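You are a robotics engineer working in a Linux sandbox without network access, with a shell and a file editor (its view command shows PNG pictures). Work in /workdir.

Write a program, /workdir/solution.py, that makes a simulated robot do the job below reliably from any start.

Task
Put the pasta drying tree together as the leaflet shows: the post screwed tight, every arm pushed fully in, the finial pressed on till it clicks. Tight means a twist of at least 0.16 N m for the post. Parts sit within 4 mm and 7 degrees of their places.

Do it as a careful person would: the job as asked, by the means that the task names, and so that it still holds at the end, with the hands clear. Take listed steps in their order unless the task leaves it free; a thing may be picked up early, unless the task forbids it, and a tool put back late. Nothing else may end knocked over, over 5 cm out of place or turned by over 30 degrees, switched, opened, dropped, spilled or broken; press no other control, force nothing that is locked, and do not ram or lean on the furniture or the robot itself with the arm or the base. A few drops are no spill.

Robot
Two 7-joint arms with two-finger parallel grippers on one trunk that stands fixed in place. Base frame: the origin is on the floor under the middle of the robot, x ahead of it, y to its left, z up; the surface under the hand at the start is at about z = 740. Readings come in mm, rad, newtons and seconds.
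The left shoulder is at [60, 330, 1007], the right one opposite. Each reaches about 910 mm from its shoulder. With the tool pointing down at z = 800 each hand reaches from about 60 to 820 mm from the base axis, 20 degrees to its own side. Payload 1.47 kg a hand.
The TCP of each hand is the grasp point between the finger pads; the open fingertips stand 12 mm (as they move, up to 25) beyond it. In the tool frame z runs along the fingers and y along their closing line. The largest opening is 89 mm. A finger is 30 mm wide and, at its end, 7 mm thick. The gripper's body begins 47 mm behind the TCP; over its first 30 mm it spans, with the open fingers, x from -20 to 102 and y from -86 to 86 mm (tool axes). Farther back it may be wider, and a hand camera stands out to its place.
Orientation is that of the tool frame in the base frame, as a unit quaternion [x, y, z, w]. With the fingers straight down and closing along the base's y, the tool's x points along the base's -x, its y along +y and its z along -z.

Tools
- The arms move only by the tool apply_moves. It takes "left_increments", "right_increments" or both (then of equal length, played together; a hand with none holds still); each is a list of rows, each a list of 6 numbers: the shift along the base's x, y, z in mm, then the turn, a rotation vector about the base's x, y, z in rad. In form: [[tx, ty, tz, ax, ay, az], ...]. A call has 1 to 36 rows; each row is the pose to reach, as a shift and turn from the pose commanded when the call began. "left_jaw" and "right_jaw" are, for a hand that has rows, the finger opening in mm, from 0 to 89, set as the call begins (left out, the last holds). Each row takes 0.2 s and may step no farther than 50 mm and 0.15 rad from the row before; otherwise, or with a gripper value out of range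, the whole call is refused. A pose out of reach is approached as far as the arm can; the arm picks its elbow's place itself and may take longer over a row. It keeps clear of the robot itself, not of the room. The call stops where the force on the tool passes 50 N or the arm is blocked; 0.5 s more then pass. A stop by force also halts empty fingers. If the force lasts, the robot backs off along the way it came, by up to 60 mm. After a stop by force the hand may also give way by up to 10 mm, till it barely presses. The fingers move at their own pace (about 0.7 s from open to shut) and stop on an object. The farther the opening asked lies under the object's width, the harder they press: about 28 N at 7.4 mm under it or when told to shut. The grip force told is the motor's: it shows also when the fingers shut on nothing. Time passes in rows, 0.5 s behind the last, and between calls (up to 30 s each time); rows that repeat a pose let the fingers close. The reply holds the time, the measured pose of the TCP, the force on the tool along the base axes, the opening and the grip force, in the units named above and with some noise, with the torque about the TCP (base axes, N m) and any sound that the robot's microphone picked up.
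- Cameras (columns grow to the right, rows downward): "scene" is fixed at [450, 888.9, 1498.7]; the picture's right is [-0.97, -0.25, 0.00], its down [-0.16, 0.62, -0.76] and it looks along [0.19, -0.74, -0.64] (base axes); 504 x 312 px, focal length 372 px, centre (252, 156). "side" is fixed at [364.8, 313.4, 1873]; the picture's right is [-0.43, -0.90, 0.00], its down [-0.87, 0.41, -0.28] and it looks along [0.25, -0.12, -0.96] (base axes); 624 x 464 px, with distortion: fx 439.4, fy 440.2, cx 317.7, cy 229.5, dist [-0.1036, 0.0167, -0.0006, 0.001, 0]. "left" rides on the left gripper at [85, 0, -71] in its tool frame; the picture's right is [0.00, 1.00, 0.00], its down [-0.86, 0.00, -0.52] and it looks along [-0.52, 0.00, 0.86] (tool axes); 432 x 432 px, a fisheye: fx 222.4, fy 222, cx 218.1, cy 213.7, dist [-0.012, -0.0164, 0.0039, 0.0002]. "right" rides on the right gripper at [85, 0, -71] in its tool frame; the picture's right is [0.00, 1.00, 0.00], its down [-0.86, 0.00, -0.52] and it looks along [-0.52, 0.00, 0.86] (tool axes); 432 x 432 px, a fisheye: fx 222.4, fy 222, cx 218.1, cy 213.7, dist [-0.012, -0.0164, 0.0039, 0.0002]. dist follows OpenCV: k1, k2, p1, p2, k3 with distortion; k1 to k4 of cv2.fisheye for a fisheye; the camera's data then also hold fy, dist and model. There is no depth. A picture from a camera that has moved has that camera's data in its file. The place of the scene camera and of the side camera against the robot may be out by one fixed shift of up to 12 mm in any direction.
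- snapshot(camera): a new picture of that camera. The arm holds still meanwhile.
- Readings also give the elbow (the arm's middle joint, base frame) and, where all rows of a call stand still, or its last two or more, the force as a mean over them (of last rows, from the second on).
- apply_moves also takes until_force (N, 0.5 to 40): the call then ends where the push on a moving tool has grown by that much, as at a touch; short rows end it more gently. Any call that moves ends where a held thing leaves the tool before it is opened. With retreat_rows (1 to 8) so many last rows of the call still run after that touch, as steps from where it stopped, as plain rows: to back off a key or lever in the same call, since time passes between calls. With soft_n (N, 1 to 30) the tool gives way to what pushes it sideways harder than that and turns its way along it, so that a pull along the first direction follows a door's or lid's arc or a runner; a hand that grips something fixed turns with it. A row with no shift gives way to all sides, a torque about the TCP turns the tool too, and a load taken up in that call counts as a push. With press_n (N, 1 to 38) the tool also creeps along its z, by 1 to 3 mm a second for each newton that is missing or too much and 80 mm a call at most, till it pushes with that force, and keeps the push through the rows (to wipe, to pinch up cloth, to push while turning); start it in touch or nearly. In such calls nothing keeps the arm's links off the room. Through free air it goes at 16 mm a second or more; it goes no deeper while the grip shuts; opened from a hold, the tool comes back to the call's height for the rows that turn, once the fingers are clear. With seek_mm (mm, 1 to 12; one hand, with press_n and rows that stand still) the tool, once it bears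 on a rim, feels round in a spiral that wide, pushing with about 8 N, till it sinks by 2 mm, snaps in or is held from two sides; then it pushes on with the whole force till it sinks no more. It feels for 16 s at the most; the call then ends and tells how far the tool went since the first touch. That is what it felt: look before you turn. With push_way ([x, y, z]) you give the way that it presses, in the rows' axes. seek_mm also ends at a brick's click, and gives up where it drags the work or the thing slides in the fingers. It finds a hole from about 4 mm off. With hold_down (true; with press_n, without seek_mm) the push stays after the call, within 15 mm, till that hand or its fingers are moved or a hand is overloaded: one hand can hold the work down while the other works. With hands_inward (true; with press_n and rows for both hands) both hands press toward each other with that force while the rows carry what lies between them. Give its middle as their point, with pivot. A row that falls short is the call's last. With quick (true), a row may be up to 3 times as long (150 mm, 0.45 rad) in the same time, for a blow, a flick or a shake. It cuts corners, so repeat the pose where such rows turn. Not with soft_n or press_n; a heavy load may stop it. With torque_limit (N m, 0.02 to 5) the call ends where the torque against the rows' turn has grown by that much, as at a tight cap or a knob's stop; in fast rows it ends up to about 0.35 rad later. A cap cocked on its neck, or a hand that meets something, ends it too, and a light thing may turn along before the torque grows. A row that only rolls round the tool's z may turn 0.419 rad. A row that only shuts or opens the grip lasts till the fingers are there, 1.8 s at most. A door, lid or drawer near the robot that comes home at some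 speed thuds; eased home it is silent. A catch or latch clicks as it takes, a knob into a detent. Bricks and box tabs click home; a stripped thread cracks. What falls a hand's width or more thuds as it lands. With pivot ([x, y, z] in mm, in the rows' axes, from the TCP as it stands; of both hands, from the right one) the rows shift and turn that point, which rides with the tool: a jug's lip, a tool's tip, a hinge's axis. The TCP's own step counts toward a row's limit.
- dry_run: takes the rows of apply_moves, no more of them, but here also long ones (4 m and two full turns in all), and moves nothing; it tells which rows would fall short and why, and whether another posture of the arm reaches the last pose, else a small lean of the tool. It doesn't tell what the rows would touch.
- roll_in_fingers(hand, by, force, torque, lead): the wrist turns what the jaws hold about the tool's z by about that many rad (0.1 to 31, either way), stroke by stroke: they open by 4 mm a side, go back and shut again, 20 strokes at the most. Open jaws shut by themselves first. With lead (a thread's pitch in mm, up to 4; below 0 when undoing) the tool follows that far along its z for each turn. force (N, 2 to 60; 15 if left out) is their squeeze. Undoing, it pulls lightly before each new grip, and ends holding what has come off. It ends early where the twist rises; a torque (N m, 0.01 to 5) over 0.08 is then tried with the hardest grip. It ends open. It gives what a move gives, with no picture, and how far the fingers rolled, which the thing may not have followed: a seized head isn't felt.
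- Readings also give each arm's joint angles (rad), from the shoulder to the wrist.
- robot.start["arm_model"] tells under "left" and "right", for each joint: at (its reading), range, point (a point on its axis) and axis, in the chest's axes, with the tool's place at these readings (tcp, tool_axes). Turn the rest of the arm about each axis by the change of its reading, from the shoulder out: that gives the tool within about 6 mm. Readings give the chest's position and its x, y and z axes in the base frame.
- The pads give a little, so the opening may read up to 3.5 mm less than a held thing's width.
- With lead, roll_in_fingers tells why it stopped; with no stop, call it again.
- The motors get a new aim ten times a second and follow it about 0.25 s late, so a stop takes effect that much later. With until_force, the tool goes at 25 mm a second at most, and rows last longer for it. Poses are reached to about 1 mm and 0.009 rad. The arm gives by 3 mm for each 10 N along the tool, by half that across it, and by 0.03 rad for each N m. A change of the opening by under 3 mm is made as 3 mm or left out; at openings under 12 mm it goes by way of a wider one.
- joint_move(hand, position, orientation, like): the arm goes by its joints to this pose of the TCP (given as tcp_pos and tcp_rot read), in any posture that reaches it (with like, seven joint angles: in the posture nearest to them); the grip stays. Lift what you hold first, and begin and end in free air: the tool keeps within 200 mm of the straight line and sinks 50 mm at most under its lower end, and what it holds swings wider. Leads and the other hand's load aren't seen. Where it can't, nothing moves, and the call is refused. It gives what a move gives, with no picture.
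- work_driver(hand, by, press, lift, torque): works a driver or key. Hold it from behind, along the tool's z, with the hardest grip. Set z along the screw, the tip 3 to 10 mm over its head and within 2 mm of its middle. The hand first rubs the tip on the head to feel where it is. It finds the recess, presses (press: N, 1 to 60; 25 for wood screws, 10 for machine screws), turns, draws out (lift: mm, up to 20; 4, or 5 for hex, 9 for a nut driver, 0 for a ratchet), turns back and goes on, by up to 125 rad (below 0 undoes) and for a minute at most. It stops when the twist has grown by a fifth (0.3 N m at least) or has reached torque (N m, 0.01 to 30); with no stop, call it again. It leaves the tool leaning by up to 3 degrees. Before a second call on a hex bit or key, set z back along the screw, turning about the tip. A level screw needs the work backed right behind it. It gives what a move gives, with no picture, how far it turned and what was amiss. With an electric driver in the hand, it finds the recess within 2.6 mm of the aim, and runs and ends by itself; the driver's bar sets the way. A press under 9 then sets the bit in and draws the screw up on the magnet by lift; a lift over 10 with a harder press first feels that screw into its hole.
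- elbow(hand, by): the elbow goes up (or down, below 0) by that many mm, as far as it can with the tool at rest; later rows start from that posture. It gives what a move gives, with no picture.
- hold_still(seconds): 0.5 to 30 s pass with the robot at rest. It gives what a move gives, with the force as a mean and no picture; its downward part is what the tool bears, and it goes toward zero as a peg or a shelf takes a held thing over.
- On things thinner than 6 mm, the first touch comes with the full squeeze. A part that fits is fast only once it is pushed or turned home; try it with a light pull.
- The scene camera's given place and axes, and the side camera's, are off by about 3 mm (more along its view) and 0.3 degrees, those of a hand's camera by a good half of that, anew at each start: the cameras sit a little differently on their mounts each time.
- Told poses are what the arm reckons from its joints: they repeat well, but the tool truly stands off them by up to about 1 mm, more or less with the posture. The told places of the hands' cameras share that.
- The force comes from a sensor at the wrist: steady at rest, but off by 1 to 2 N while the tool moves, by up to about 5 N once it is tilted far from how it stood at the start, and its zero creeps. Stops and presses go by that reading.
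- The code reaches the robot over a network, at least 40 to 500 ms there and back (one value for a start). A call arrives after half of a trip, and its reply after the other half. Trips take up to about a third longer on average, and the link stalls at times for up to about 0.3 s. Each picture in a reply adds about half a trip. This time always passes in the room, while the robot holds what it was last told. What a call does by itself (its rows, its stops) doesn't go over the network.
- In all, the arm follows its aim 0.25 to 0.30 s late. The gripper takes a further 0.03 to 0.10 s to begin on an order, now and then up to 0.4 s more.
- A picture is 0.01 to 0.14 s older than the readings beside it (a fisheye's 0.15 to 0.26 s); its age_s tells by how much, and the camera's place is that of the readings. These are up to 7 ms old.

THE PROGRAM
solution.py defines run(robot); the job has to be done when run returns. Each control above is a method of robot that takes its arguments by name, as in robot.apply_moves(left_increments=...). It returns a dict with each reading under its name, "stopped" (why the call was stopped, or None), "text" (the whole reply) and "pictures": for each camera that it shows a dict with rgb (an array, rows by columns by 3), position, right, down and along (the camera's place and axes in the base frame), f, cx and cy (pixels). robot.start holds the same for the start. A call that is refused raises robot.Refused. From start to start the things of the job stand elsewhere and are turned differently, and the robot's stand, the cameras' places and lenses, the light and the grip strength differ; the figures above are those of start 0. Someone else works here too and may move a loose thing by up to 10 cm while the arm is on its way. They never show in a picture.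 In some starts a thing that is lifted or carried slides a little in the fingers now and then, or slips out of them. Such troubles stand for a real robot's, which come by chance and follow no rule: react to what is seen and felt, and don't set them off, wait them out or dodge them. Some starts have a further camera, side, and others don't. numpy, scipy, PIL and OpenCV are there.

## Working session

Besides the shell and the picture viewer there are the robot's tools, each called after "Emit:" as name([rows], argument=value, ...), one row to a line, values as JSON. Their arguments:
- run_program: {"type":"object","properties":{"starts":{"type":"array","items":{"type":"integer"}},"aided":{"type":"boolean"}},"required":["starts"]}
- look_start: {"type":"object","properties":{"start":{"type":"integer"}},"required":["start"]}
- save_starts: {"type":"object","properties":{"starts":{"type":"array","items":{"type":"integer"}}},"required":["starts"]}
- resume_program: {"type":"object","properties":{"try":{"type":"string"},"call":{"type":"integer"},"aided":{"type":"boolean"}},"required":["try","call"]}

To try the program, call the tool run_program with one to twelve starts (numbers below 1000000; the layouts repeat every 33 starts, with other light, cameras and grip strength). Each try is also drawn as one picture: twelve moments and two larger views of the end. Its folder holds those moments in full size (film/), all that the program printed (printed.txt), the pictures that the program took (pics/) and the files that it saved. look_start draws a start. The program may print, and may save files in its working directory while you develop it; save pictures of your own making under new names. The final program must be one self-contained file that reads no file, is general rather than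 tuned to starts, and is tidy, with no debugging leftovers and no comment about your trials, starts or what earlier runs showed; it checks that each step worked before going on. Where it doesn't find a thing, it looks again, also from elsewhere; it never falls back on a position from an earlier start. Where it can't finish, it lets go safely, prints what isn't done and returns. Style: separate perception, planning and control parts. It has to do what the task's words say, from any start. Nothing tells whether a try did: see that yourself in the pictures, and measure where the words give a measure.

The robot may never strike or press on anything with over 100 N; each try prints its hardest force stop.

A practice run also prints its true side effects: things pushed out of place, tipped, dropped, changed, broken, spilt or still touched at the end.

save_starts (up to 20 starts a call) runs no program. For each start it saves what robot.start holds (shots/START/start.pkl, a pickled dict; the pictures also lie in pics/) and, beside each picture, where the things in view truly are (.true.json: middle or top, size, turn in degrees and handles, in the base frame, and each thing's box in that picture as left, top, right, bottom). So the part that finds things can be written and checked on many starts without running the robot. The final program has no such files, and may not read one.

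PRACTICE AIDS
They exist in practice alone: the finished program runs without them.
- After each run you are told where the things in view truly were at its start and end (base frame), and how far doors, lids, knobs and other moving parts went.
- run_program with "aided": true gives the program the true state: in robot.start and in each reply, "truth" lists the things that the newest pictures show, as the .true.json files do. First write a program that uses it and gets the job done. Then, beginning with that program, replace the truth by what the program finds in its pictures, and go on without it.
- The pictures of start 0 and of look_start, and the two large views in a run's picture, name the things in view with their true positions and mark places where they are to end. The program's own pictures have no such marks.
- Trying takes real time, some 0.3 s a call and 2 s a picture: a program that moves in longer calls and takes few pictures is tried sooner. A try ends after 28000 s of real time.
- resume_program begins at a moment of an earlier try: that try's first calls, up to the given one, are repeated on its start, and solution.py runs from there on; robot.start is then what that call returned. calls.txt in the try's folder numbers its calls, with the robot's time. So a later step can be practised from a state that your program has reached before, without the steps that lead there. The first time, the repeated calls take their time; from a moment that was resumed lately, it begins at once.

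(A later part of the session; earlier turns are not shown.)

```bash
cd /workdir && ls -la . src dev && wc -l src/*.py dev/*.py && cat build.sh && cat src/a_model.py
```

```text
.:
total 184
drwxr-xr-x 12 agent agent   4096 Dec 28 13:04 .
drwxr-xr-x 22 root  root    4096 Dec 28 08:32 ..
drwxr-xr-x  2 agent agent   4096 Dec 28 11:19 __pycache__
-rwxr-xr-x  1 agent agent    304 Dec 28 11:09 build.sh
drwxr-xr-x  2 agent agent   4096 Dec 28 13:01 dev
drwxr-xr-x  2 agent agent   4096 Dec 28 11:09 exp
-rwxr-xr-x  1 agent agent     48 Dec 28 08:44 mk.sh
-rw-r--r--  1 agent agent    509 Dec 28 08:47 mont.py
drwxr-xr-x  2 agent agent   4096 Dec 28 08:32 pics
drwxr-xr-x 24 agent agent   4096 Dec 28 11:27 runs
drwxr-xr-x 35 agent agent   4096 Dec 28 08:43 shots
-rw-r--r--  1 agent agent 104441 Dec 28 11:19 solution.py
drwxr-xr-x  2 agent agent   4096 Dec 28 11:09 src
drwxr-xr-x  2 agent agent   4096 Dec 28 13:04 src_v1
drwxr-xr-x  3 agent agent   4096 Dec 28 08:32 start0
-rw-r--r--  1 agent agent    632 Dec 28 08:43 summ.py
-rw-r--r--  1 agent agent    416 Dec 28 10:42 t1.py
-rw-r--r--  1 agent agent   1064 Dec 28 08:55 t2.py
-rw-r--r--  1 agent agent    929 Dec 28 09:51 t3.py
drwxr-xr-x  2 agent agent   4096 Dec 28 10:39 v

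dev:
total 152
drwxr-xr-x  2 agent agent  4096 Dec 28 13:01 .
drwxr-xr-x 12 agent agent  4096 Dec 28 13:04 ..
-rw-r--r--  1 agent agent  1409 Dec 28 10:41 colstat.py
-rw-r--r--  1 agent agent  2329 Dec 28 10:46 common.py
-rw-r--r--  1 agent agent   687 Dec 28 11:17 dbg_travel.py
-rw-r--r--  1 agent agent  5597 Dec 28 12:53 hooks.py
-rw-r--r--  1 agent agent 61982 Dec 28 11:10 layouts.pkl
-rw-r--r--  1 agent agent   818 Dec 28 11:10 mklay.py
-rw-r--r--  1 agent agent 13105 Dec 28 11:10 mock.py
-rw-r--r--  1 agent agent  1081 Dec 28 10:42 prof.py
-rw-r--r--  1 agent agent   352 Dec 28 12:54 rec.py
-rw-r--r--  1 agent agent  1203 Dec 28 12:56 replay.py
-rw-r--r--  1 agent agent  1017 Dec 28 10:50 t_balls.py
-rw-r--r--  1 agent agent  1570 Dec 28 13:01 t_fin.py
-rw-r--r--  1 agent agent  1033 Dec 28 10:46 t_find.py
-rw-r--r--  1 agent agent   783 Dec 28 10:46 t_fit.py
-rw-r--r--  1 agent agent  1551 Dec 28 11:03 t_hole.py
-rw-r--r--  1 agent agent   991 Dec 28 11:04 t_hole2.py
-rw-r--r--  1 agent agent   884 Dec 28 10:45 t_mount.py

src:
total 124
drwxr-xr-x  2 agent agent  4096 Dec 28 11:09 .
drwxr-xr-x 12 agent agent  4096 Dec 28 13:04 ..
-rw-r--r--  1 agent agent 12355 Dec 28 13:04 a_model.py
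-rw-r--r--  1 agent agent 34063 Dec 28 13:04 b_perception.py
-rw-r--r--  1 agent agent 28114 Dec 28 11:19 c_planning.py
-rw-r--r--  1 agent agent  7733 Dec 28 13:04 d_control.py
-rw-r--r--  1 agent agent 25738 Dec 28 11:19 e_task.py
   317 src/a_model.py
   648 src/b_perception.py
   519 src/c_planning.py
   155 src/d_control.py
   554 src/e_task.py
    26 dev/colstat.py
    37 dev/common.py
    12 dev/dbg_travel.py
    85 dev/hooks.py
    14 dev/mklay.py
   178 dev/mock.py
    18 dev/prof.py
    12 dev/rec.py
    17 dev/replay.py
    17 dev/t_balls.py
    28 dev/t_fin.py
    12 dev/t_find.py
    15 dev/t_fit.py
    20 dev/t_hole.py
    11 dev/t_hole2.py
    16 dev/t_mount.py
  2711 total
#!/bin/sh
# ./build.sh -> clean solution.py ; ./build.sh dev -> with logging hooks
cd /workdir; cat src/[a-e]_*.py > solution.py
[ "$1" = dev ] && printf '\n\nexec(compile(open("/workdir/dev/hooks.py").read(), "hooks.py", "exec"))\n' >> solution.py
python3 -m py_compile solution.py && wc -l solution.py
"""Assemble a wooden pasta drying tree with a two-armed robot.

The program has five parts: the model of the kit and the gripper, perception,
planning, control, and the job itself. Lengths are in mm, angles in rad, and
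places in the robot's base frame unless a name says otherwise.
"""
import copy
import heapq
import itertools
from collections import Counter
from dataclasses import dataclass

import cv2
import numpy as np
from scipy.spatial.distance import cdist
from scipy.spatial.transform import Rotation

# =============================================================================
# Model: geometry helpers, the kit and the gripper
# =============================================================================

X, Y, UP = np.eye(3)
SIDES = ("left", "right")


class Setback(Exception):
    """A step did not work out; it may be tried again."""


def unit(vector):
    vector = np.asarray(vector, float)
    return vector / (np.linalg.norm(vector, axis=-1, keepdims=True) + 1e-12)


def length(vector):
    return np.linalg.norm(vector, axis=-1)


def wrap(angle):
    return (angle + np.pi) % (2 * np.pi) - np.pi


def ramp(value, low, high):
    return np.clip((value - low) / (high - low), 0.0, 1.0)


def level(heading):
    """The horizontal unit vector with this heading."""
    return np.stack([np.cos(heading), np.sin(heading), np.zeros_like(heading)], -1)


def heading_of(vector):
    return np.arctan2(vector[..., 1], vector[..., 0])


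def at_height(point, z):
    return np.array([point[0], point[1], z])


def turn(vector):
    return Rotation.from_rotvec(vector).as_matrix()


def turn_vector(rotation):
    return Rotation.from_matrix(rotation).as_rotvec()


def turn_onto(start, goal):
    """The shortest rotation that takes one direction to another."""
    normal = np.cross(start, goal)
    return turn(unit(normal) * np.arctan2(length(normal), start @ goal))


def frame(z, y):
    """The rotation with this z axis and a y axis as near to y as may be."""
    x, z = np.broadcast_arrays(unit(np.cross(y, z)), unit(z))
    return np.stack([x, np.cross(z, x), z], -1)


def pointing(heading, tilt):
    """A hand that leans from straight down toward its camera's heading (or away, below 0)."""
    return frame(level(heading) * np.sin(tilt) - UP * np.cos(tilt), level(heading - np.pi / 2))


@dataclass(frozen=True, eq=False)
class Pose:
    """Where a turned part is: the middle of its foot and the direction of its axis."""
    foot: np.ndarray
    axis: np.ndarray

    def point(self, along):
        return self.foot + np.multiply.outer(along, self.axis)

    def moved(self, rotation, shift):
        return Pose(rotation @ self.foot + shift, rotation @ self.axis)

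    def seen_from(self, rotation, origin):
        return Pose(rotation.T @ (self.foot - origin), rotation.T @ self.axis)

    def shifted(self, shift):
        return Pose(self.foot + shift, self.axis)

    def reversed(self, span):
        return Pose(self.point(span), -self.axis)

    @property
    def upright(self):
        return self.axis[2] > 0.9

    @property
    def rotation(self):
        return frame(self.axis, Y if self.upright else UP)


class Shape:
    """A turned part, made of convex pieces that are each a list of (height, radius)."""

    def __init__(self, name, colour, *pieces, body=None):
        self.name, self.colour = name, colour
        self.pieces = [np.array(piece, float) for piece in pieces]
        self.length, self.radius = np.vstack(self.pieces).max(0)
        self.body = body or self.length     # the length that looks the same end for end

    def radius_at(self, along):
        return np.max([np.interp(along, *piece.T, left=0, right=0) for piece in self.pieces], 0)

    def clouds(self, pose):
        """For each piece, points whose convex hull it is."""
        angles = np.linspace(0, 2 * np.pi, 96 if self.radius > 50 else 48, endpoint=False)
        ring = level(angles) @ turn_onto(UP if pose.axis[2] > 0 else -UP, pose.axis).T
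        return [np.vstack([pose.point(along) + radius * ring for along, radius in piece])
                for piece in self.pieces]


TABLE = 740.0
BASE = Shape("base", "pale", [(4, 95), (21, 95), (26, 89)])
POST = Shape("post", "pale", [(0, 21), (16, 21), (22, 18)], [(22, 18), (88, 18)],
             [(88, 18), (94, 21), (110, 21)], [(110, 11), (131, 11), (134, 8)], body=110)
HEAD = Shape("head", "dark", [(0, 21), (162, 21)], [(162, 5), (172, 5)], body=162)
FINIAL = Shape("finial", "pale", [(0, 15), (4.5, 15)],
               [(12.5, 10.3), (17, 14.2), (21, 15.7), (24, 16), (27, 15.5), (30, 13.8), (33, 10.6), (36, 4)])
DOWEL = Shape("arm", "pale", [(0, 4.5), (1.5, 6), (158.5, 6), (160, 4.5)])
FITTED_DOWEL = Shape("arm", "pale", [(30, 6), (158.5, 6), (160, 4.5)])      # what stands out of the head

BASE_TOP = TABLE + 26
SHOULDER = BASE_TOP + 110            # of the screwed-in post; the head stands on it
HEAD_TOP = SHOULDER + 162
THREAD_TURNS, THREAD_LENGTH = 4, 5.0
STUD_LENGTH, TENON_LENGTH, PEG_LENGTH = 12.0, 24.0, 10.0
HOLE_HEIGHTS = 35.5 + 16.0 * np.arange(8)           # over the head's foot
HOLE_ANGLES = np.radians(135.0) * np.arange(8)      # from the lowest hole
HOLE_RADIUS, HOLE_DEPTH = 6.5, 30.0
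ARM_START = HEAD.radius - HOLE_DEPTH                # inner end of a fitted arm, from the axis
ARM_DROOP = 0.033                                   # of a fitted arm, by the play in its hole
REST_HEIGHT = TABLE + 20                            # of an arm's axis on its rest
LEAFLET_WIDTH, LEAFLET_HEIGHT, LEAFLET_LEAN = 420.0, 265.0, 134.0

# How each part can rest: the height of its middle and whether it lies. The usual way comes first.
RESTING = {
    BASE: [(TABLE + 13, False)],
    HEAD: [(TABLE + 86, False), (TABLE + 21, True)],
    POST: [(TABLE + 21, True), (TABLE + 67, False)],
    DOWEL: [(REST_HEIGHT, True), (TABLE + 6, True), (BASE_TOP + 6, True)],
    FINIAL: [(TABLE + 18, False), (TABLE + 16, True), (BASE_TOP + 18, False), (BASE_TOP + 16, True)],
}

FINGER_WIDTH, FINGER_THICKNESS = 30.0, 7.0
CAMERA_IN_TOOL = np.array([85.0, 0.0, -71.0])
CAMERA_TILT = np.radians(31)         # of a hand whose camera looks straight down


def fingertip(opening):
    """How far the fingertips stand beyond the TCP; they swing on links as they shut."""
    return np.sqrt(55.0 ** 2 - (opening / 2 - 9) ** 2) - 30.0


def finger_balls(opening):
    """Balls (x, y, z, radius) in the tool frame that cover the fingers and their links."""
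    y, z = opening / 2, fingertip(opening)
    one = [(x, y + 3.5, z - 3.5, 3.5) for x in (-12, -4, 4, 12)]
    one += [(x, y + 6, z - back, 6) for x in (-9.5, 0, 9.5) for back in (13, 23, 33)]
    one += [(0, y + 14, z - 46, 14), (0, y + 26, z - 61, 16), (0, y / 2 + 36, z / 2 - 76, 18)]
    return np.vstack([one, np.multiply(one, (1, -1, 1, 1))])


BODY_BALLS = np.array([(0, y, -64, 22) for y in (-36, -12, 12, 36)]
                      + [(0, -24, -102, 40), (0, 24, -102, 40), (0, 0, -145, 48)], float)
CAMERA_BALLS = np.array([(86, 0, -78, 23), (66, 0, -106, 14), (48, 0, -124, 14)], float)


def hand_balls(opening):
    return np.vstack([finger_balls(opening), BODY_BALLS, CAMERA_BALLS])


def part_balls(shape, pose):
    along = np.linspace(shape.radius, shape.length - shape.radius, int(shape.length / shape.radius / 1.5) + 1)
    return np.column_stack([pose.point(along), np.full(len(along), 1.2 * shape.radius)])


def place_balls(balls, rotation, position):
    """Balls of the tool frame in the base frame; the poses may be stacked."""
    centres = balls[:, :3] @ np.swapaxes(rotation, -1, -2) + position[..., None, :]
    return np.concatenate([centres, np.broadcast_to(balls[:, 3:], centres.shape[:-1] + (1,))], -1)


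@dataclass(frozen=True, eq=False)
class Solid:
    """A box (three half sizes) or a cylinder about its z (radius, half length), with the room it needs."""
    centre: np.ndarray
    rotation: np.ndarray
    half: tuple
    room: float

    def gap(self, balls):
        local = (balls[..., :3] - self.centre) @ self.rotation
        if len(self.half) == 2:
            local = np.stack([length(local[..., :2]), local[..., 2]], -1)
        over = np.abs(local) - self.half
        return length(np.maximum(over, 0)) + np.minimum(over.max(-1), 0) - balls[..., 3] - self.room


@dataclass(eq=False)
class Part:
    shape: Shape
    pose: Pose = None               # None while its place is not known
    state: str = "loose"            # or "held", or "fitted"
    hole: int = None                # of a fitted arm
    astray: bool = False            # whether it may rest in an unusual way
    doubted: bool = False           # whether a close look has failed to find it at its place

    def lose(self):
        self.state, self.pose, self.hole, self.astray = "loose", None, None, True

    @property
    def middle(self):
        return self.pose.point(self.shape.length / 2)

    def clouds(self):
        return (self.shape if self.hole is None else FITTED_DOWEL).clouds(self.pose)

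    def solids(self, room):
        return [Solid(self.pose.point((piece[0, 0] + piece[-1, 0]) / 2), self.pose.rotation,
                      (piece[:, 1].max(), (piece[-1, 0] - piece[0, 0]) / 2), room)
                for piece in self.shape.pieces]


class World:
    """What is known of the table and the things on it."""

    def __init__(self):
        self.front, self.wall, self.slope = 300.0, 950.0, 0.0
        self.leaflet = None
        self.base, self.post, self.head, self.finial = (Part(shape) for shape in (BASE, POST, HEAD, FINIAL))
        self.arms = [Part(DOWEL) for _ in HOLE_HEIGHTS]
        self.slots = []             # poses of arms on the rests, also of those taken since
        self.hole_heading = None    # of the lowest hole in the fitted head

    @property
    def kit(self):
        return [self.base, self.head, self.post, *self.arms, self.finial]

    def parts(self, *states):
        return [part for part in self.kit if part.state in states and part.pose is not None]

    def tree(self):
        return [self.base] + self.parts("fitted")

    def fitted_arms(self):
        return [arm for arm in self.arms if arm.state == "fitted"]

    def on_axis(self, z):
        return at_height(self.base.pose.foot, z)

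    def arm_pose(self, hole, heading):
        """The pose of an arm that is fully in this hole while the hole has this heading."""
        return Pose(self.on_axis(SHOULDER + HOLE_HEIGHTS[hole]) + ARM_START * level(heading), level(heading))

    def place_tree(self, middle):
        """Put the base here, and with it all that is fitted to it."""
        self.base.pose = Pose(at_height(middle, TABLE), UP)
        for part, z in ((self.post, BASE_TOP), (self.head, SHOULDER), (self.finial, HEAD_TOP)):
            if part.state == "fitted":
                part.pose = Pose(self.on_axis(z), UP)
        self.turn_head(self.hole_heading)

    def turn_head(self, hole_heading):
        self.hole_heading = hole_heading
        for arm in self.fitted_arms():
            seat = self.arm_pose(arm.hole, hole_heading + HOLE_ANGLES[arm.hole])
            arm.pose = Pose(seat.foot, unit(seat.axis - ARM_DROOP * UP))

    def inside_table(self, spots):
        """How far spots are from the table's front edge and from the wall."""
        x = spots[..., 0] - self.slope * spots[..., 1]
        return np.minimum(x - self.front, self.wall - x)

    def rests(self):
        solids = []
        for slot in self.slots:
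            rotation, middle = frame(UP, np.cross(UP, slot.axis)), slot.point(DOWEL.length / 2)
            solids.append(Solid(at_height(middle, TABLE), rotation, (56, 24, 5), 0.5))
            solids += [Solid(at_height(middle + side * slot.axis, TABLE), rotation, (7, 24, 21), 1.5)
                       for side in (-56, 56)]
        return solids

    def furniture(self):
        solids = [Solid(np.array([self.wall + 500, 0, TABLE]), turn(-np.arctan(self.slope) * UP),
                        (500, 2000, 2000), 25)]
        if self.leaflet is not None:
            edge, heading = self.leaflet
            rise = LEAFLET_LEAN * level(heading) + LEAFLET_HEIGHT * UP
            rotation = frame(rise, level(heading + np.pi / 2))
            solids.append(Solid(edge + rise / 2 + 50 * rotation[:, 0], rotation,
                                (50, LEAFLET_WIDTH / 2, length(rise) / 2), 10))
        return solids
```

```bash
cd /workdir && cat src/b_perception.py
```

```text
# =============================================================================
# Perception
# =============================================================================

class View:
    """One picture: its projection, its colour classes, and what is hidden in it."""

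    def __init__(self, picture, mount_error=0.0):
        left, _, right = np.linalg.svd(np.array([picture[key] for key in ("right", "down", "along")], float))
        self.axes = left @ right
        self.position = np.array(picture["position"], float) + mount_error
        self.focal = np.array([picture["f"], picture.get("fy", picture["f"])])
        self.centre = np.array([picture["cx"], picture["cy"]]) - 0.5
        self.fisheye = picture.get("model") == "fisheye"
        self.dist = np.array(picture.get("dist", np.zeros(5)), float)
        rgb = picture["rgb"].astype(np.float32) + 2
        self.clear = np.ones(rgb.shape[:2], np.float32)
        if self.fisheye:
            rows, columns = np.indices(self.clear.shape)
            self.clear[np.hypot(columns - self.centre[0], rows - self.centre[1]) > 1.1 * self.focal[0]] = 0
        self.maps = self.colour_maps(rgb)

    @staticmethod
    def colour_maps(rgb):
        """Colour measures relative to the table, which is the greenest large thing in view."""
        smooth = cv2.GaussianBlur(rgb, (0, 0), 0.7)
        tint = np.log(smooth[..., ::2] / smooth[..., 1:2])
        lit = (smooth[..., 1] > 35) & (smooth.max(-1) < 250)
        tints, greens = tint[lit][::5], smooth[lit][::5, 1]
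        like = tints.sum(1) <= np.percentile(tints.sum(1), 15)
        for _ in range(4):
            table = np.median(tints[like], 0)
            distance = length(tints - table)
            like = distance <= max(0.08, distance.min())
        table_green = np.median(greens[like])
        red, blue = np.moveaxis(tint - table, -1, 0)
        light = np.log(smooth[..., 1] / table_green)
        warm = red - blue
        dark = ramp(warm, 0.4, 0.6) * ramp(light, -0.3, -0.6) * ramp(red, 0.25, 0.4)
        ground = ramp(warm, 0.28, 0.14) * ramp(red, 0.13, 0.07)
        maps = {
            "pale": ramp(warm, 0.14, 0.28) * ramp(red, 0.07, 0.15) * ramp(light, -1.3, -0.9) * (1 - dark),
            "dark": dark,
            "around pale": ground,
            "around dark": 1 - dark,
            "table": ground * ramp(blue, 0.16, 0.09),
            "white": ramp(light, 0.15, 0.35) * ramp(warm, 0.2, 0.1) * ramp(red, 0.02, 0.08),
            "pale edge": (rgb[..., 0] - rgb[..., 2] * np.exp(table[0] - table[1])) / table_green,
            "dark edge": (rgb[..., 0] * np.exp(-table[0]) - 1.8 * rgb[..., 1]) / table_green,
            "gloom": -rgb.mean(-1) / table_green,
            "shade": -np.log(rgb.mean(-1) + 4),
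        }
        return {name: image.astype(np.float32) for name, image in maps.items()}

    def project(self, points):
        x, y, z = np.moveaxis((points - self.position) @ self.axes.T, -1, 0)
        k = self.dist
        if self.fisheye:
            off = np.hypot(x, y) + 1e-9
            angle = np.minimum(np.arctan2(off, z), 1.5)
            a2 = angle * angle
            scale = angle * (1 + a2 * (k[0] + a2 * (k[1] + a2 * (k[2] + a2 * k[3])))) / off
            x, y = x * scale, y * scale
        else:
            x, y = x / np.maximum(z, 1), y / np.maximum(z, 1)
            r2 = np.minimum(x * x + y * y, 1.5)
            scale = 1 + r2 * (k[0] + r2 * (k[1] + r2 * k[4]))
            x, y = (x * scale + 2 * k[2] * x * y + k[3] * (r2 + 2 * x * x),
                    y * scale + 2 * k[3] * x * y + k[2] * (r2 + 2 * y * y))
        return np.stack([x, y], -1) * self.focal + self.centre

    def read(self, name, pixels):
        """A colour measure at these pixels, and whether each of them is in sight."""
        flat = pixels.reshape(-1, 2).astype(np.float32)
        grid = np.resize(flat, (len(flat) // 1024 + 1, 1024, 2))
        value, clear = (cv2.remap(image, grid, None, cv2.INTER_LINEAR).ravel()[:len(flat)]
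                        for image in (self.maps[name], self.clear))
        return value.reshape(pixels.shape[:-1]), clear.reshape(pixels.shape[:-1]) > 0.99

    def pixel_size(self, points):
        return length(points - self.position) / self.focal[0]

    def hide_balls(self, balls):
        distances = length(balls[:, :3] - self.position)
        ahead = (balls[:, :3] - self.position) @ self.axes[2] > 0
        for ball, distance in zip(balls[ahead], distances[ahead]):
            if distance > ball[3]:
                radius = self.focal[0] * np.arcsin(ball[3] / distance) + 2
                cv2.circle(self.clear, tuple(int(v) for v in self.project(ball[:3])), int(radius), 0, -1)

    def masked(self, layers):
        """The same view with more of it hidden. layers: (convex piece, whether to hide it), from back to front."""
        clear = np.ones_like(self.clear)
        for cloud, hide in layers:
            if ((cloud - self.position) @ self.axes[2]).max() > 0:
                loop = np.round(self.project(self.outline(cloud))).astype(np.int32)
                cv2.fillPoly(clear, [loop], float(not hide))
                if hide:
                    cv2.polylines(clear, [loop], True, 0, 2)
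        view = copy.copy(self)
        view.clear = self.clear * clear
        return view

    def outline(self, cloud):
        """Points on the contour of a convex piece, in order and about three pixels apart."""
        rays = unit(cloud - self.position)
        middle = unit(rays.mean(0))
        local = rays @ frame(middle, self.axes[1])
        flat = local[:, :2] / np.maximum(local[:, 2:], 0.05)
        hull = cv2.convexHull(flat.astype(np.float32), returnPoints=False)[:, 0]
        hull = np.append(hull, hull[0])
        run = np.append(0, np.cumsum(length(np.diff(rays[hull], axis=0)))) * self.focal[0]
        stops = np.linspace(0, run[-1], max(24, int(run[-1] / 3)), endpoint=False)
        return np.column_stack([np.interp(stops, run, column) for column in cloud[hull].T])

    def normals(self, loop):
        """The pixels of a closed contour and its outward normals in the picture."""
        pixels = self.project(loop)
        along = unit(np.roll(pixels, -1, 0) - np.roll(pixels, 1, 0))
        normals = along[:, ::-1] * (1, -1)
        return pixels, normals * np.sign(np.sum(normals * (pixels - pixels.mean(0))))

    def contour(self, clouds):
        """Points and normals of the common contour of several convex pieces."""
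        loops = [self.outline(cloud) for cloud in clouds]
        polygons = [self.project(loop).astype(np.float32) for loop in loops]
        points, normals = [], []
        for index, loop in enumerate(loops):
            pixels, outward = self.normals(loop)
            free = [all(cv2.pointPolygonTest(polygon, tuple(pixel), False) < 0
                        for other, polygon in enumerate(polygons) if other != index)
                    for pixel in pixels + 1.5 * outward]
            points.append(loop[free])
            normals.append(outward[free])
        return np.vstack(points), np.vstack(normals)

    def edges(self, name, points, normals, reach, least):
        """How far along each normal a measure drops; whether it does; whether that is in sight."""
        steps = np.arange(-reach - 2.5, reach + 2.6, 0.5)
        pixels = self.project(points)
        along = normals[:, None, ::-1] * (1, -1)
        line = pixels[:, None] + steps[:, None] * normals[:, None]
        value, clear = self.read(name, np.stack([line - along, line, line + along]))
        value, clear = value.mean(0), clear.all(0)
        drop = value[:, 3:-7] - value[:, 7:-3]
        usable = clear[:, :-10] & clear[:, 5:-5] & clear[:, 10:]
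        best = np.argmax(drop * usable * np.exp(-0.5 * (steps[5:-5] / reach) ** 2), 1)
        rows = np.arange(len(points))
        window = best[:, None] + np.arange(11)
        slope = np.maximum(-np.diff(value[rows[:, None], window]), 0) ** 2 + 1e-12
        offsets = (slope * (steps[window[:, 1:]] - 0.25)).sum(1) / slope.sum(1)
        in_sight = usable[:, usable.shape[1] // 2]
        return offsets, in_sight & usable[rows, best] & (drop[rows, best] > least), in_sight


def freedom(shifts=(), turns=()):
    """The ways in which a fit may move a thing: vectors as long as the spread expected."""
    return np.array([np.append(v, np.zeros(3)) for v in shifts] + [np.append(np.zeros(3), v) for v in turns])


def align(views, contour, pivot, ways, measure, least=0.06, reaches=(7, 4, 2.5, 2.5), swell=0.7):
    """Move a contour onto the edges in the views; blur may swell or shrink it by some pixels.

    contour(view, rotation, shift) gives its points and normals after a rigid move.
    Returns the move, and the share of the contour in sight that then lies on edges.
    """
    amounts = np.zeros(len(ways) + 1)

    def move():
        step = amounts[:-1] @ ways
        rotation = turn(step[3:])
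        return rotation, pivot + step[:3] - rotation @ pivot

    for reach in reaches:
        slopes, errors, in_sight = [], [], 0
        for view in views:
            points, normals = contour(view, *move())
            offsets, found, seen = view.edges(measure, points, normals, reach, least)
            in_sight += seen.sum()
            points, normals = points[found], normals[found]
            drift = ways[:, None, :3] + np.cross(ways[:, None, 3:], points - pivot)
            flow = (view.project(points + 1e-3 * drift) - view.project(points)) / 1e-3
            slopes.append(np.column_stack([(flow * normals).sum(-1).T, np.full(len(points), swell)]))
            errors.append(offsets[found] - swell * amounts[-1])
        slopes, errors = np.vstack(slopes), np.concatenate(errors)
        step = np.zeros(len(amounts))
        for scale in np.geomspace(reach, max(0.5, reach / 6), 8):
            weights = 0.5 / (1 + ((errors - slopes @ step) / scale) ** 2) ** 2
            step = np.linalg.solve(slopes.T * weights @ slopes + np.eye(len(amounts)),
                                   slopes.T * weights @ errors - amounts)
        amounts += step
    agreeing = (np.abs(errors - slopes @ step) < 1.2).sum()
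    return *move(), agreeing / in_sight if agreeing >= 10 else 0.0


def fit_part(views, shape, pose, ways, pivot=None, span=(-np.inf, np.inf)):
    """A part's pose refined on its outline within a span of its length, and the share that bears it out."""
    def contour(view, *move):
        moved = pose.moved(*move)
        points, normals = view.contour(shape.clouds(moved))
        along = (points - moved.foot) @ moved.axis
        within = (along > span[0]) & (along < span[1])
        return points[within], normals[within]

    pivot = pose.point(shape.length / 2) if pivot is None else pivot
    reach = np.clip(7 / min(view.pixel_size(pivot) for view in views), 7, 14)
    rotation, shift, share = align(views, contour, pivot, ways, shape.colour + " edge",
                                   reaches=(reach, 0.6 * reach, 3.5, 2.5, 2.5))
    return pose.moved(rotation, shift), share


def fit_resting(views, shape, pose):
    """Refine a part that keeps its height and its slope, trying it end for end too; gives a score of up to 2."""
    poses, fits = [pose], []
    if shape is not DOWEL and not pose.upright:
        poses += [pose.reversed(span) for span in sorted({shape.body, shape.length})]
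    for pose in poses:
        pose, share = fit_part(views, shape, pose, freedom([10 * X, 10 * Y], [] if pose.upright else [0.15 * UP]))
        fits.append((share + match(views, shape, pose.point(shape.length / 2)[None], pose.axis[None])[0], share, pose))
    return max(fits, key=lambda fit: fit[0])


def fit_in_space(views, shape, pose):
    """Refine a part whose height and slope are in doubt from two views; gives the share that bears it out too."""
    fits, middle = [], pose.point(shape.length / 2)
    ray = middle - views[0].position
    slopes = [] if pose.upright else [0.1 * UP, 0.12 * unit(np.cross(UP, pose.axis))]
    for height in TABLE + shape.radius + np.arange(0, 40, 7) if slopes else [middle[2]]:
        start = pose.shifted(ray * (height - middle[2]) / ray[2])
        fits.append(fit_part(views, shape, start, freedom(8 * np.eye(3), slopes)))
    pose, share = max(fits, key=lambda fit: fit[1])
    middle = pose.point(shape.length / 2)
    for height, lying in RESTING[shape]:
        if abs(middle[2] - height) < 2.5 and lying != pose.upright and (pose.upright or abs(pose.axis[2]) < 0.04):
            axis = level(heading_of(pose.axis)) if lying else UP
            pose = Pose(at_height(middle, height) - shape.length / 2 * axis, axis)
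    return pose, share


def find_mount_error(pictures):
    """How far a hand's camera sits from its told place, in the tool frame, from the fingers' outline.

    pictures: (picture, tool rotation, tool position, opening) of an empty, wide open hand.
    """
    views, clouds = [], {}
    for picture, rotation, position, opening in pictures:
        view = View(picture)
        view.position, view.axes = rotation.T @ (view.position - position), view.axes @ rotation
        tip, inner = fingertip(opening), opening / 2 + 0.35
        corners = np.array(list(itertools.product((-FINGER_WIDTH / 2, FINGER_WIDTH / 2),
                                                  (inner, inner + FINGER_THICKNESS), (tip - 30, tip))))
        views.append(view)
        clouds[view] = [corners, corners * (1, -1, 1)]

    def contour(view, _, shift):
        points, normals = view.contour([cloud + shift for cloud in clouds[view]])
        keep = points[:, 2] - shift[2] > np.where(points[:, 0] - shift[0] < 0, -8, 6)
        return points[keep], normals[keep]

    _, shift, share = align(views, contour, np.zeros(3), freedom(3 * np.eye(3)), "gloom", 0.1,
                            reaches=(12, 8, 4, 2.5, 2.5), swell=0)
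    return -shift, share


def match(views, shape, middles, axes):
    """How well the colours bear out a part at each of many poses: 1 at best."""
    slender = shape.length > 3 * shape.radius
    half = shape.length / 2
    stations = np.linspace(-half + 5, half - 5, 8) if slender else np.zeros(1)
    angles = np.linspace(0, np.pi, 5 if slender else 9)[1:-1]
    total, weight, most = 0.0, 1e-6, 0.0
    for view in views:
        sight = unit(middles - view.position)
        across = unit(np.cross(axes, sight))
        ahead, cap = np.cross(sight, across), np.cross(axes, across)
        cap *= np.sign((cap * ahead).sum(-1, keepdims=True))
        rim, outward, depth = [], [], []
        for station, side in itertools.product(stations, (-1, 1)):
            radius = shape.radius_at(half + station)
            rim.append(middles + station * axes + side * radius * across)
            outward.append(side * across)
            depth.append(min(radius, 9))
        for angle, end in itertools.product(angles, (-1, 1)):
            radius = shape.radius_at(half + end * (half - 5))
            rim.append(middles + end * (half - 2) * axes
                       + radius * (np.cos(angle) * across + end * np.sin(angle) * cap))
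< truncated lines 287-358 >
...s = 6.0 * np.arange(len(counts))
        front, back = np.argmax(counts * (xs < 600)), np.argmax(-counts * (xs > 750))
        edges.append((counts[front] - counts[back], xs[front], xs[back], slope))
    return max(edges)[1:]


def find_leaflet(views):
    """The middle of the leaflet's lower front edge and the heading toward its back, or None."""
    spots = grid((550, 1000), (-600, 601), 6.0).reshape(-1, 2)
    middles = np.column_stack([spots, np.full(len(spots), TABLE)])
    half, lean = LEAFLET_WIDTH / 2, LEAFLET_LEAN / LEAFLET_HEIGHT
    across = np.linspace(-half + 12, half - 12, 13)
    sheet = np.array([(lean * z, y, z) for y in across for z in (10, 30)])
    before = np.array([(-12, y, 0) for y in across])
    beside = np.array([(lean * 8, y, 8) for y in (-half - 14, half + 14)])

    def whiteness(points):
        readings = [view.read("white", view.project(points)) for view in views]
        return sum(value * seen for value, seen in readings) / (sum(seen for _, seen in readings) + 0.05)

    middles = middles[(whiteness(middles + (5, 0, 10)) > 0.4) & (whiteness(middles - 15 * X) < 0.6)]
    best = (0.3, None)
    for heading in np.radians(np.arange(-25, 25.1, 1.5)) if len(middles) else ():
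        on, front, ends = (whiteness(middles[:, None] + probes @ turn(heading * UP).T).mean(1)
                           for probes in (sheet, before, beside))
        score = on * (1 - front) * (1 - 0.9 * ends)
        if score.max() > best[0]:
            best = (score.max(), (middles[score.argmax()], heading))
    return best[1]


def head_surface(pose, angles, heights):
    """Points on the upright head, and the surface's normals there."""
    normals = level(angles) @ turn_onto(UP, pose.axis).T
    return pose.point(heights) + HEAD.radius * normals, normals


def find_hole_pattern(view, pose):
    """The heading of the head's lowest hole, and how far it stands out from the other headings."""
    step = np.radians(2.5)
    angles, heights = np.meshgrid(np.arange(144) * step, np.arange(18.0, 160.0))
    points, normals = head_surface(pose, angles, heights)
    shade, seen = view.read("shade", view.project(points))
    seen &= (unit(view.position - points) * normals).sum(-1) > 0.25
    shade = np.ma.array(shade, mask=~seen)
    # The grain runs lengthwise, so each line of the surface is measured against its own trend.
    shade -= np.ma.median(shade, 0)
    trend = np.ma.median(shade, 1)
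    rows = ~np.ma.getmaskarray(trend)
    if rows.sum() < 30:
        return 0.0, 0.0
    shade -= np.polyval(np.polyfit(heights[rows, 0], trend[rows], 2), heights)
    marked = ramp(np.abs(shade.filled(0)), 0.1, 0.3) - 0.35 * seen
    mouths = np.zeros(angles.shape)
    for height, angle in zip(HOLE_HEIGHTS, HOLE_ANGLES):
        mouths += np.hypot(heights - height, HEAD.radius * wrap(angles - angle)) < HOLE_RADIUS
    scores = np.array([(marked * np.roll(mouths, index, 1)).sum() for index in range(144)])
    best = scores.argmax()
    others = scores[np.abs(wrap((np.arange(144) - best) * step)) > 0.5]
    return best * step, (scores[best] - max(others.max(), 0)) / (mouths.sum() / 8)


def fit_hole(view, pose, hole, heading):
    """A hole's heading and rise against its expected height, from the upper edge of its mouth."""
    around = np.linspace(0, 2 * np.pi, 48, endpoint=False)
    mouth, _ = head_surface(pose, heading + np.arcsin(HOLE_RADIUS * np.cos(around) / HEAD.radius),
                            HOLE_HEIGHTS[hole] + HOLE_RADIUS * np.sin(around))
    upper = np.sin(around) > 0.1

    def contour(view, rotation, shift):
        loop = mouth @ rotation.T + shift
        return loop[upper], view.normals(loop)[1][upper]

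    pivot = pose.point(HOLE_HEIGHTS[hole])
    rotation, shift, share = align([view], contour, pivot, freedom([1.5 * UP], [0.15 * pose.axis]), "shade", 0.08)
    rise = (rotation @ pivot + shift - pivot)[2]
    return heading + turn_vector(rotation) @ pose.axis, rise, share


def find_arm_pattern(views, world):
    """The heading of the head's lowest hole from the arms fitted so far, and how well each arm shows."""
    headings = np.radians(np.arange(0, 360, 1.5))
    scores = []
    for arm in world.fitted_arms():
        outward = level(headings + HOLE_ANGLES[arm.hole])
        middles = world.on_axis(arm.pose.foot[2]) + (ARM_START + DOWEL.length / 2) * outward
        scores.append(match(views, DOWEL, middles, outward))
    best = np.argmax(np.mean(scores, 0) - 0.04 * np.abs(wrap(headings - world.hole_heading)))
    return headings[best], np.array(scores)[:, best]


class Eyes:
    """Takes pictures, and keeps what is known of the world true to them."""

    def __init__(self, robot, hands, world):
        self.robot, self.hands, self.world = robot, hands, world

    def hand_view(self, hand, picture=None):
        view = View(picture or hand.picture(), hand.rotation @ hand.mount_error)
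        own = np.vstack([finger_balls(hand.opening), BODY_BALLS])
        view.hide_balls(np.vstack([place_balls(own, hand.rotation, hand.position), hand.other.balls()]))
        return view

    def fixed_view(self, camera):
        view = View(self.robot.snapshot(camera=camera)["pictures"][camera])
        view.hide_balls(np.vstack([hand.balls() for hand in self.hands]))
        return view

    def apart(self, views, part):
        """The views with the known parts hidden that would be taken for this one or stand before it."""
        world = self.world
        for hand in self.hands:
            if hand.part:
                hand.part.pose = hand.held_pose

        def layers(view):
            before = part.pose is None
            for other in sorted(world.parts("loose", "fitted", "held"), key=lambda other: (
                    other.state == "held", other is not world.base,
                    -length((other.middle - view.position)[:2]).round(1), other.middle[2])):
                hide = other is not part and (before or other.shape.colour == part.shape.colour)
                before |= other is part
                yield from ((cloud, hide) for cloud in other.clouds())

        return [view.masked(layers(view)) for view in views]

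    def learn_room(self):
        """From the lookouts: how the hands' cameras sit, and where the table and the leaflet are."""
        start, views = self.robot.start, []
        for hand in self.hands:
            picture = hand.picture()
            shots = [(picture, hand.rotation, hand.position, hand.opening)]
            if hand.side in start["pictures"]:
                shots.append((start["pictures"][hand.side],
                              Rotation.from_quat(start[hand.side + "_tcp_rot"]).as_matrix(),
                              np.array(start[hand.side + "_tcp_pos"]), start[hand.side + "_gripper_width"]))
            error, share = find_mount_error(shots)
            if share > 0.3:
                hand.mount_error = error
            views.append(self.hand_view(hand, picture))
        self.world.front, self.world.wall, self.world.slope = find_table_edges(views)
        self.world.leaflet = find_leaflet(views)
        return views

    def colours(self, views, part):
        """How much of a part's colour shows at those points of its axis that are in sight."""
        points = part.pose.point(np.linspace(0.1, 0.9, 12) * part.shape.length)
        readings = [view.read(part.shape.colour, view.project(points)) for view in self.apart(views, part)]
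        return np.concatenate([colour[seen] for colour, seen in readings])

    def is_gone(self, views, part):
        colours = self.colours(views, part)
        return len(colours) > 3 and colours.mean() < 0.5

    def confirm(self, views):
        """Forget the places of parts that are seen not to be there."""
        world = self.world
        for part in world.parts("loose"):
            score = match(self.apart(views, part), part.shape, part.middle[None], part.pose.axis[None])[0]
            if part.doubted or (score < 0.45 and self.is_gone(views, part)):
                part.pose, part.doubted = None, False
        if world.base.pose is None:
            for part in world.parts("fitted"):
                part.pose = None

    def search(self, views):
        """Look for the parts whose places are not known; tells whether all are known then."""
        world = self.world
        spots = grid((250, 1200), (-640, 641), 5.0).reshape(-1, 2)
        spots = spots[world.inside_table(spots) > 0]
        if world.leaflet is not None:
            edge, heading = world.leaflet
            local = (spots - edge[:2]) @ turn(heading * UP)[:2, :2]
            spots = spots[(local[:, 0] < 0) | (np.abs(local[:, 1]) > LEAFLET_WIDTH / 2 + 40)]
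        for shape, ways in RESTING.items():
            lost = [part for part in world.kit if part.shape is shape and part.pose is None and part.state == "loose"]
            if lost:
                bare, astray = self.apart(views, lost[0]), any(part.astray for part in lost)
                found = [(score - 0.05 * rank, pose) for rank, way in enumerate(ways if astray else ways[:1])
                         for score, pose in find_parts(bare, shape, spots, *way, len(lost)) if score > 1.15]
                for _, pose in sorted(found, key=lambda item: -item[0]):
                    if lost and self.is_vacant(shape, pose):
                        part = lost.pop()
                        part.astray = astray
                        self.note(part, pose)
        return all(part.pose is not None for part in world.kit)

    def is_vacant(self, shape, pose):
        middle = pose.point(shape.length / 2)
        ball = np.append(middle, min(shape.radius, 12))
        return all(solid.gap(ball) > (-10 if other.shape is BASE else -4)
                   and (other.shape is not shape or length((other.middle - middle)[:2]) > 15)
                   for other in self.world.parts("loose", "fitted") for solid in other.solids(0))

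    def note(self, part, pose):
        world = self.world
        part.pose = pose
        if part is world.base:
            world.place_tree(pose.foot)
        elif part.shape is DOWEL and not part.astray:
            world.slots = [slot for slot in world.slots
                           if length(slot.point(DOWEL.length / 2) - part.middle) > 20] + [pose]

    def find_near(self, view, part, radius):
        """Measure a loose part at or around its last place; tells whether it was found."""
        views, shape = self.apart([view], part), part.shape
        score, share, pose = fit_resting(views, shape, part.pose)
        if share < 0.85:
            spots = part.middle[:2] + grid((-radius, radius + 1), (-radius, radius + 1), 5.0).reshape(-1, 2)
            found = find_parts(views, shape, spots, part.middle[2], not part.pose.upright)
            if found and found[0][0] > score + 0.05:
                score, pose = found[0]
            if score < 1.1 and share < 0.7:
                return False
        self.note(part, pose.reversed(shape.length) if shape is DOWEL and pose.axis @ part.pose.axis < 0 else pose)
        return True

    def follow(self, hand, part, view=None):
        """Measure a loose part from close by, and see whether others in view have been moved."""
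        view = view or self.hand_view(hand)
        if not self.find_near(view, part, 20):
            part.doubted = True
            raise Setback(f"the {part.shape.name} is not where it was")
        for other in self.world.parts("loose"):
            if other is not part and other.shape is not DOWEL and length(other.middle - view.position) < 420:
                if self.is_gone([view], other):
                    self.find_near(view, other, 120)

    def triangulate(self, views, part):
        """Measure how a part has come to rest."""
        if self.find_near(views[0], part, 35):
            pose, share = fit_in_space(self.apart(views, part), part.shape, part.pose)
            if share > 0.5:
                part.pose = pose

    def measure_held(self, hand, view, touched):
        """Measure how a part sits between the pads. A touch has told how far it has slid along its axis."""
        part, (x, y, z), axis = hand.part, hand.rotation.T, hand.held_pose.axis
        # Of a slim part, one picture cannot tell a slide along its axis from a sag.
        across, pitch = (2.5, 0.04) if part.shape is not DOWEL else (1.0, 0.06) if touched else (0.3, 0.006)
        ways = freedom([(0.3 if touched else 2.5) * axis, 0.4 * y, across * np.cross(axis, y)],
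                       [pitch * y, 0.005 * x, 0.005 * z])
        pose, share = fit_part(self.apart([view], part), part.shape, hand.held_pose, ways, hand.position,
                               (-1, 30 if part.shape is DOWEL else np.inf))
        if share > 0.5:
            hand.in_hand = pose.seen_from(hand.rotation, hand.position)

    def measure_head(self, view, ways, above=-1.0):
        """Measure where the fitted head stands, from its outline above this height."""
        head = self.world.head
        pose, share = fit_part(self.apart([view], head), HEAD, head.pose, freedom(ways), span=(above, np.inf))
        if share > 0.45:
            self.world.place_tree(pose.foot)
        elif self.is_gone([view], head):
            self.world.base.doubted = True
            raise Setback("the head is not where it was")

    def measure_holes(self, view):
        """Find which way the holes of the bare head face; tells whether that was clear."""
        heading, margin = find_hole_pattern(self.apart([view], self.world.head)[0], self.world.head.pose)
        if margin > 0.4:
            self.world.turn_head(heading)
        return margin > 0.4

    def measure_hole(self, view, hole):
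        """Measure which way a hole faces; returns how much higher it looks than it should."""
        world = self.world
        heading, rise, share = fit_hole(self.apart([view], world.head)[0], world.head.pose, hole,
                                        world.hole_heading + HOLE_ANGLES[hole])
        if share < 0.5:
            if not world.fitted_arms():
                world.turn_head(None)
            raise Setback("the next hole is not where it should be")
        world.turn_head(heading - HOLE_ANGLES[hole])
        return rise

    def measure_arms(self, views):
        """Find which way the fitted arms point."""
        heading, scores = find_arm_pattern(views, self.world)
        if scores.mean() > 0.2:
            self.world.turn_head(heading)

    def protrusion(self, view, arm):
        """How far a fitted arm stands out more than it should, or None if it is not there."""
        ways = freedom([8 * arm.pose.axis, 0.5 * np.cross(UP, arm.pose.axis)], [0.04 * UP])
        pose, share = fit_part(self.apart([view], arm), DOWEL, arm.pose, ways, arm.pose.foot, (HOLE_DEPTH, np.inf))
        if share > 0.4:
            return (pose.foot - arm.pose.foot) @ arm.pose.axis
        return None if self.is_gone([view], arm) else 0.0
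```

```bash
cd /workdir && sed -n 284,362p src/b_perception.py
```

```text
            radius = shape.radius_at(half + end * (half - 5))
            rim.append(middles + end * (half - 2) * axes
                       + radius * (np.cos(angle) * across + end * np.sin(angle) * cap))
            outward.append(np.cos(angle) * across + end * np.sin(angle) * ahead)
            depth.append(min(radius, 9))
        rim, outward = np.array(rim), np.array(outward)
        gap = 4 + 1.5 * view.pixel_size(middles)[:, None]
        inner, inner_seen = view.read(shape.colour, view.project(rim - np.array(depth)[:, None, None] * outward))
        outer, outer_seen = view.read("around " + shape.colour, view.project(rim + gap * outward))
        score = ((inner * inner_seen).sum(0) / (inner_seen.sum(0) + 0.3)
                 * (outer * outer_seen).sum(0) / (outer_seen.sum(0) + 0.3))
        seen = (inner_seen & outer_seen).mean(0)
        total, weight, most = total + score * seen ** 2, weight + seen ** 2, np.maximum(most, seen)
    return total / weight * ramp(most, 0.2, 0.55)


def search(views, shape, spots, height, lying, count=1):
    """The best poses, with their scores, of a part whose middle is at this height over one of the spots."""
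    middles = np.column_stack([spots, np.full(len(spots), height)])
    coloured = np.zeros(len(middles), bool)
    for view in views:
        value, seen = view.read(shape.colour, view.project(middles))
        coloured |= seen & (value > 0.5)
    headings = np.radians(np.arange(0, 180 if shape is DOWEL else 360, 6.0)) if lying else np.zeros(1)
    middles = middles[coloured]

    def scores(points, turns):
        return match(views, shape, points, level(turns) if lying else np.tile(UP, (len(points), 1)))

    found = []
    if len(middles):
        rough = np.array([scores(middles, np.full(len(middles), heading)) for heading in headings])
        best, best_heading = rough.max(0), headings[rough.argmax(0)]
        nudges = np.array(list(itertools.product((-3, -1.5, 0, 1.5, 3), (-3, -1.5, 0, 1.5, 3), (0,),
                                                 (-0.06, -0.03, 0, 0.03, 0.06) if lying else (0,))))
        while len(found) < count + 2 and best.max() > 0.15:
            index = best.argmax()
            points, turns = middles[index] + nudges[:, :3], best_heading[index] + nudges[:, 3]
            fine = scores(points, turns)
            pick = np.argmax(fine - 0.002 * length(nudges))
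            axis = level(turns[pick]) if lying else UP
            found.append((float(fine[pick]), Pose(points[pick] - shape.length / 2 * axis, axis)))
            offsets = middles - points[pick]
            along = np.clip(offsets @ axis, -shape.length / 2, shape.length / 2)
            best[length(offsets - along[:, None] * axis) < shape.radius + 8] = 0
    return sorted(found, key=lambda item: -item[0])[:count]


def grid(x_range, y_range, step):
    return np.stack(np.meshgrid(np.arange(*x_range, step), np.arange(*y_range, step), indexing="ij"), -1)


def find_parts(views, shape, spots, height, lying, count=1):
    """Poses of a part, best first, with a score; its middle is at this height over one of the spots."""
    fits = [fit_resting(views, shape, pose)
            for score, pose in search(views, shape, spots, height, lying, count) if score > 0.4]
    return sorted([(score, pose) for score, share, pose in fits if share > 0.35], key=lambda item: -item[0])


def find_table_edges(views):
    """The table's front edge and the wall behind it, as x at y = 0, and their common slope dx/dy."""
    spots = grid((200, 1300), (-360, 361), 6.0)
    points = np.concatenate([spots, np.full(spots.shape[:2] + (1,), TABLE)], -1)
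    votes = seen_by = 0
    for view in views:
        value, seen = view.read("table", view.project(points))
        votes, seen_by = votes + value * seen, seen_by + seen
    bare = cv2.blur((votes / np.maximum(seen_by, 1)).astype(np.float32), (1, 3)) > 0.45
    seen = cv2.erode((seen_by > 0).astype(np.uint8), np.ones((7, 1))) > 0
    rises = np.diff(bare.astype(int), axis=0) * seen[1:]
    edges = []
    for slope in np.linspace(-0.15, 0.15, 31):
        bins = np.round((spots[1:, :, 0] - 3 - slope * spots[1:, :, 1]) / 6).astype(int)
        counts = np.convolve(np.bincount(bins.ravel(), rises.ravel()), (0.7, 1, 0.7), "same")
        xs = 6.0 * np.arange(len(counts))
        front, back = np.argmax(counts * (xs < 600)), np.argmax(-counts * (xs > 750))
        edges.append((counts[front] - counts[back], xs[front], xs[back], slope))
    return max(edges)[1:]
```

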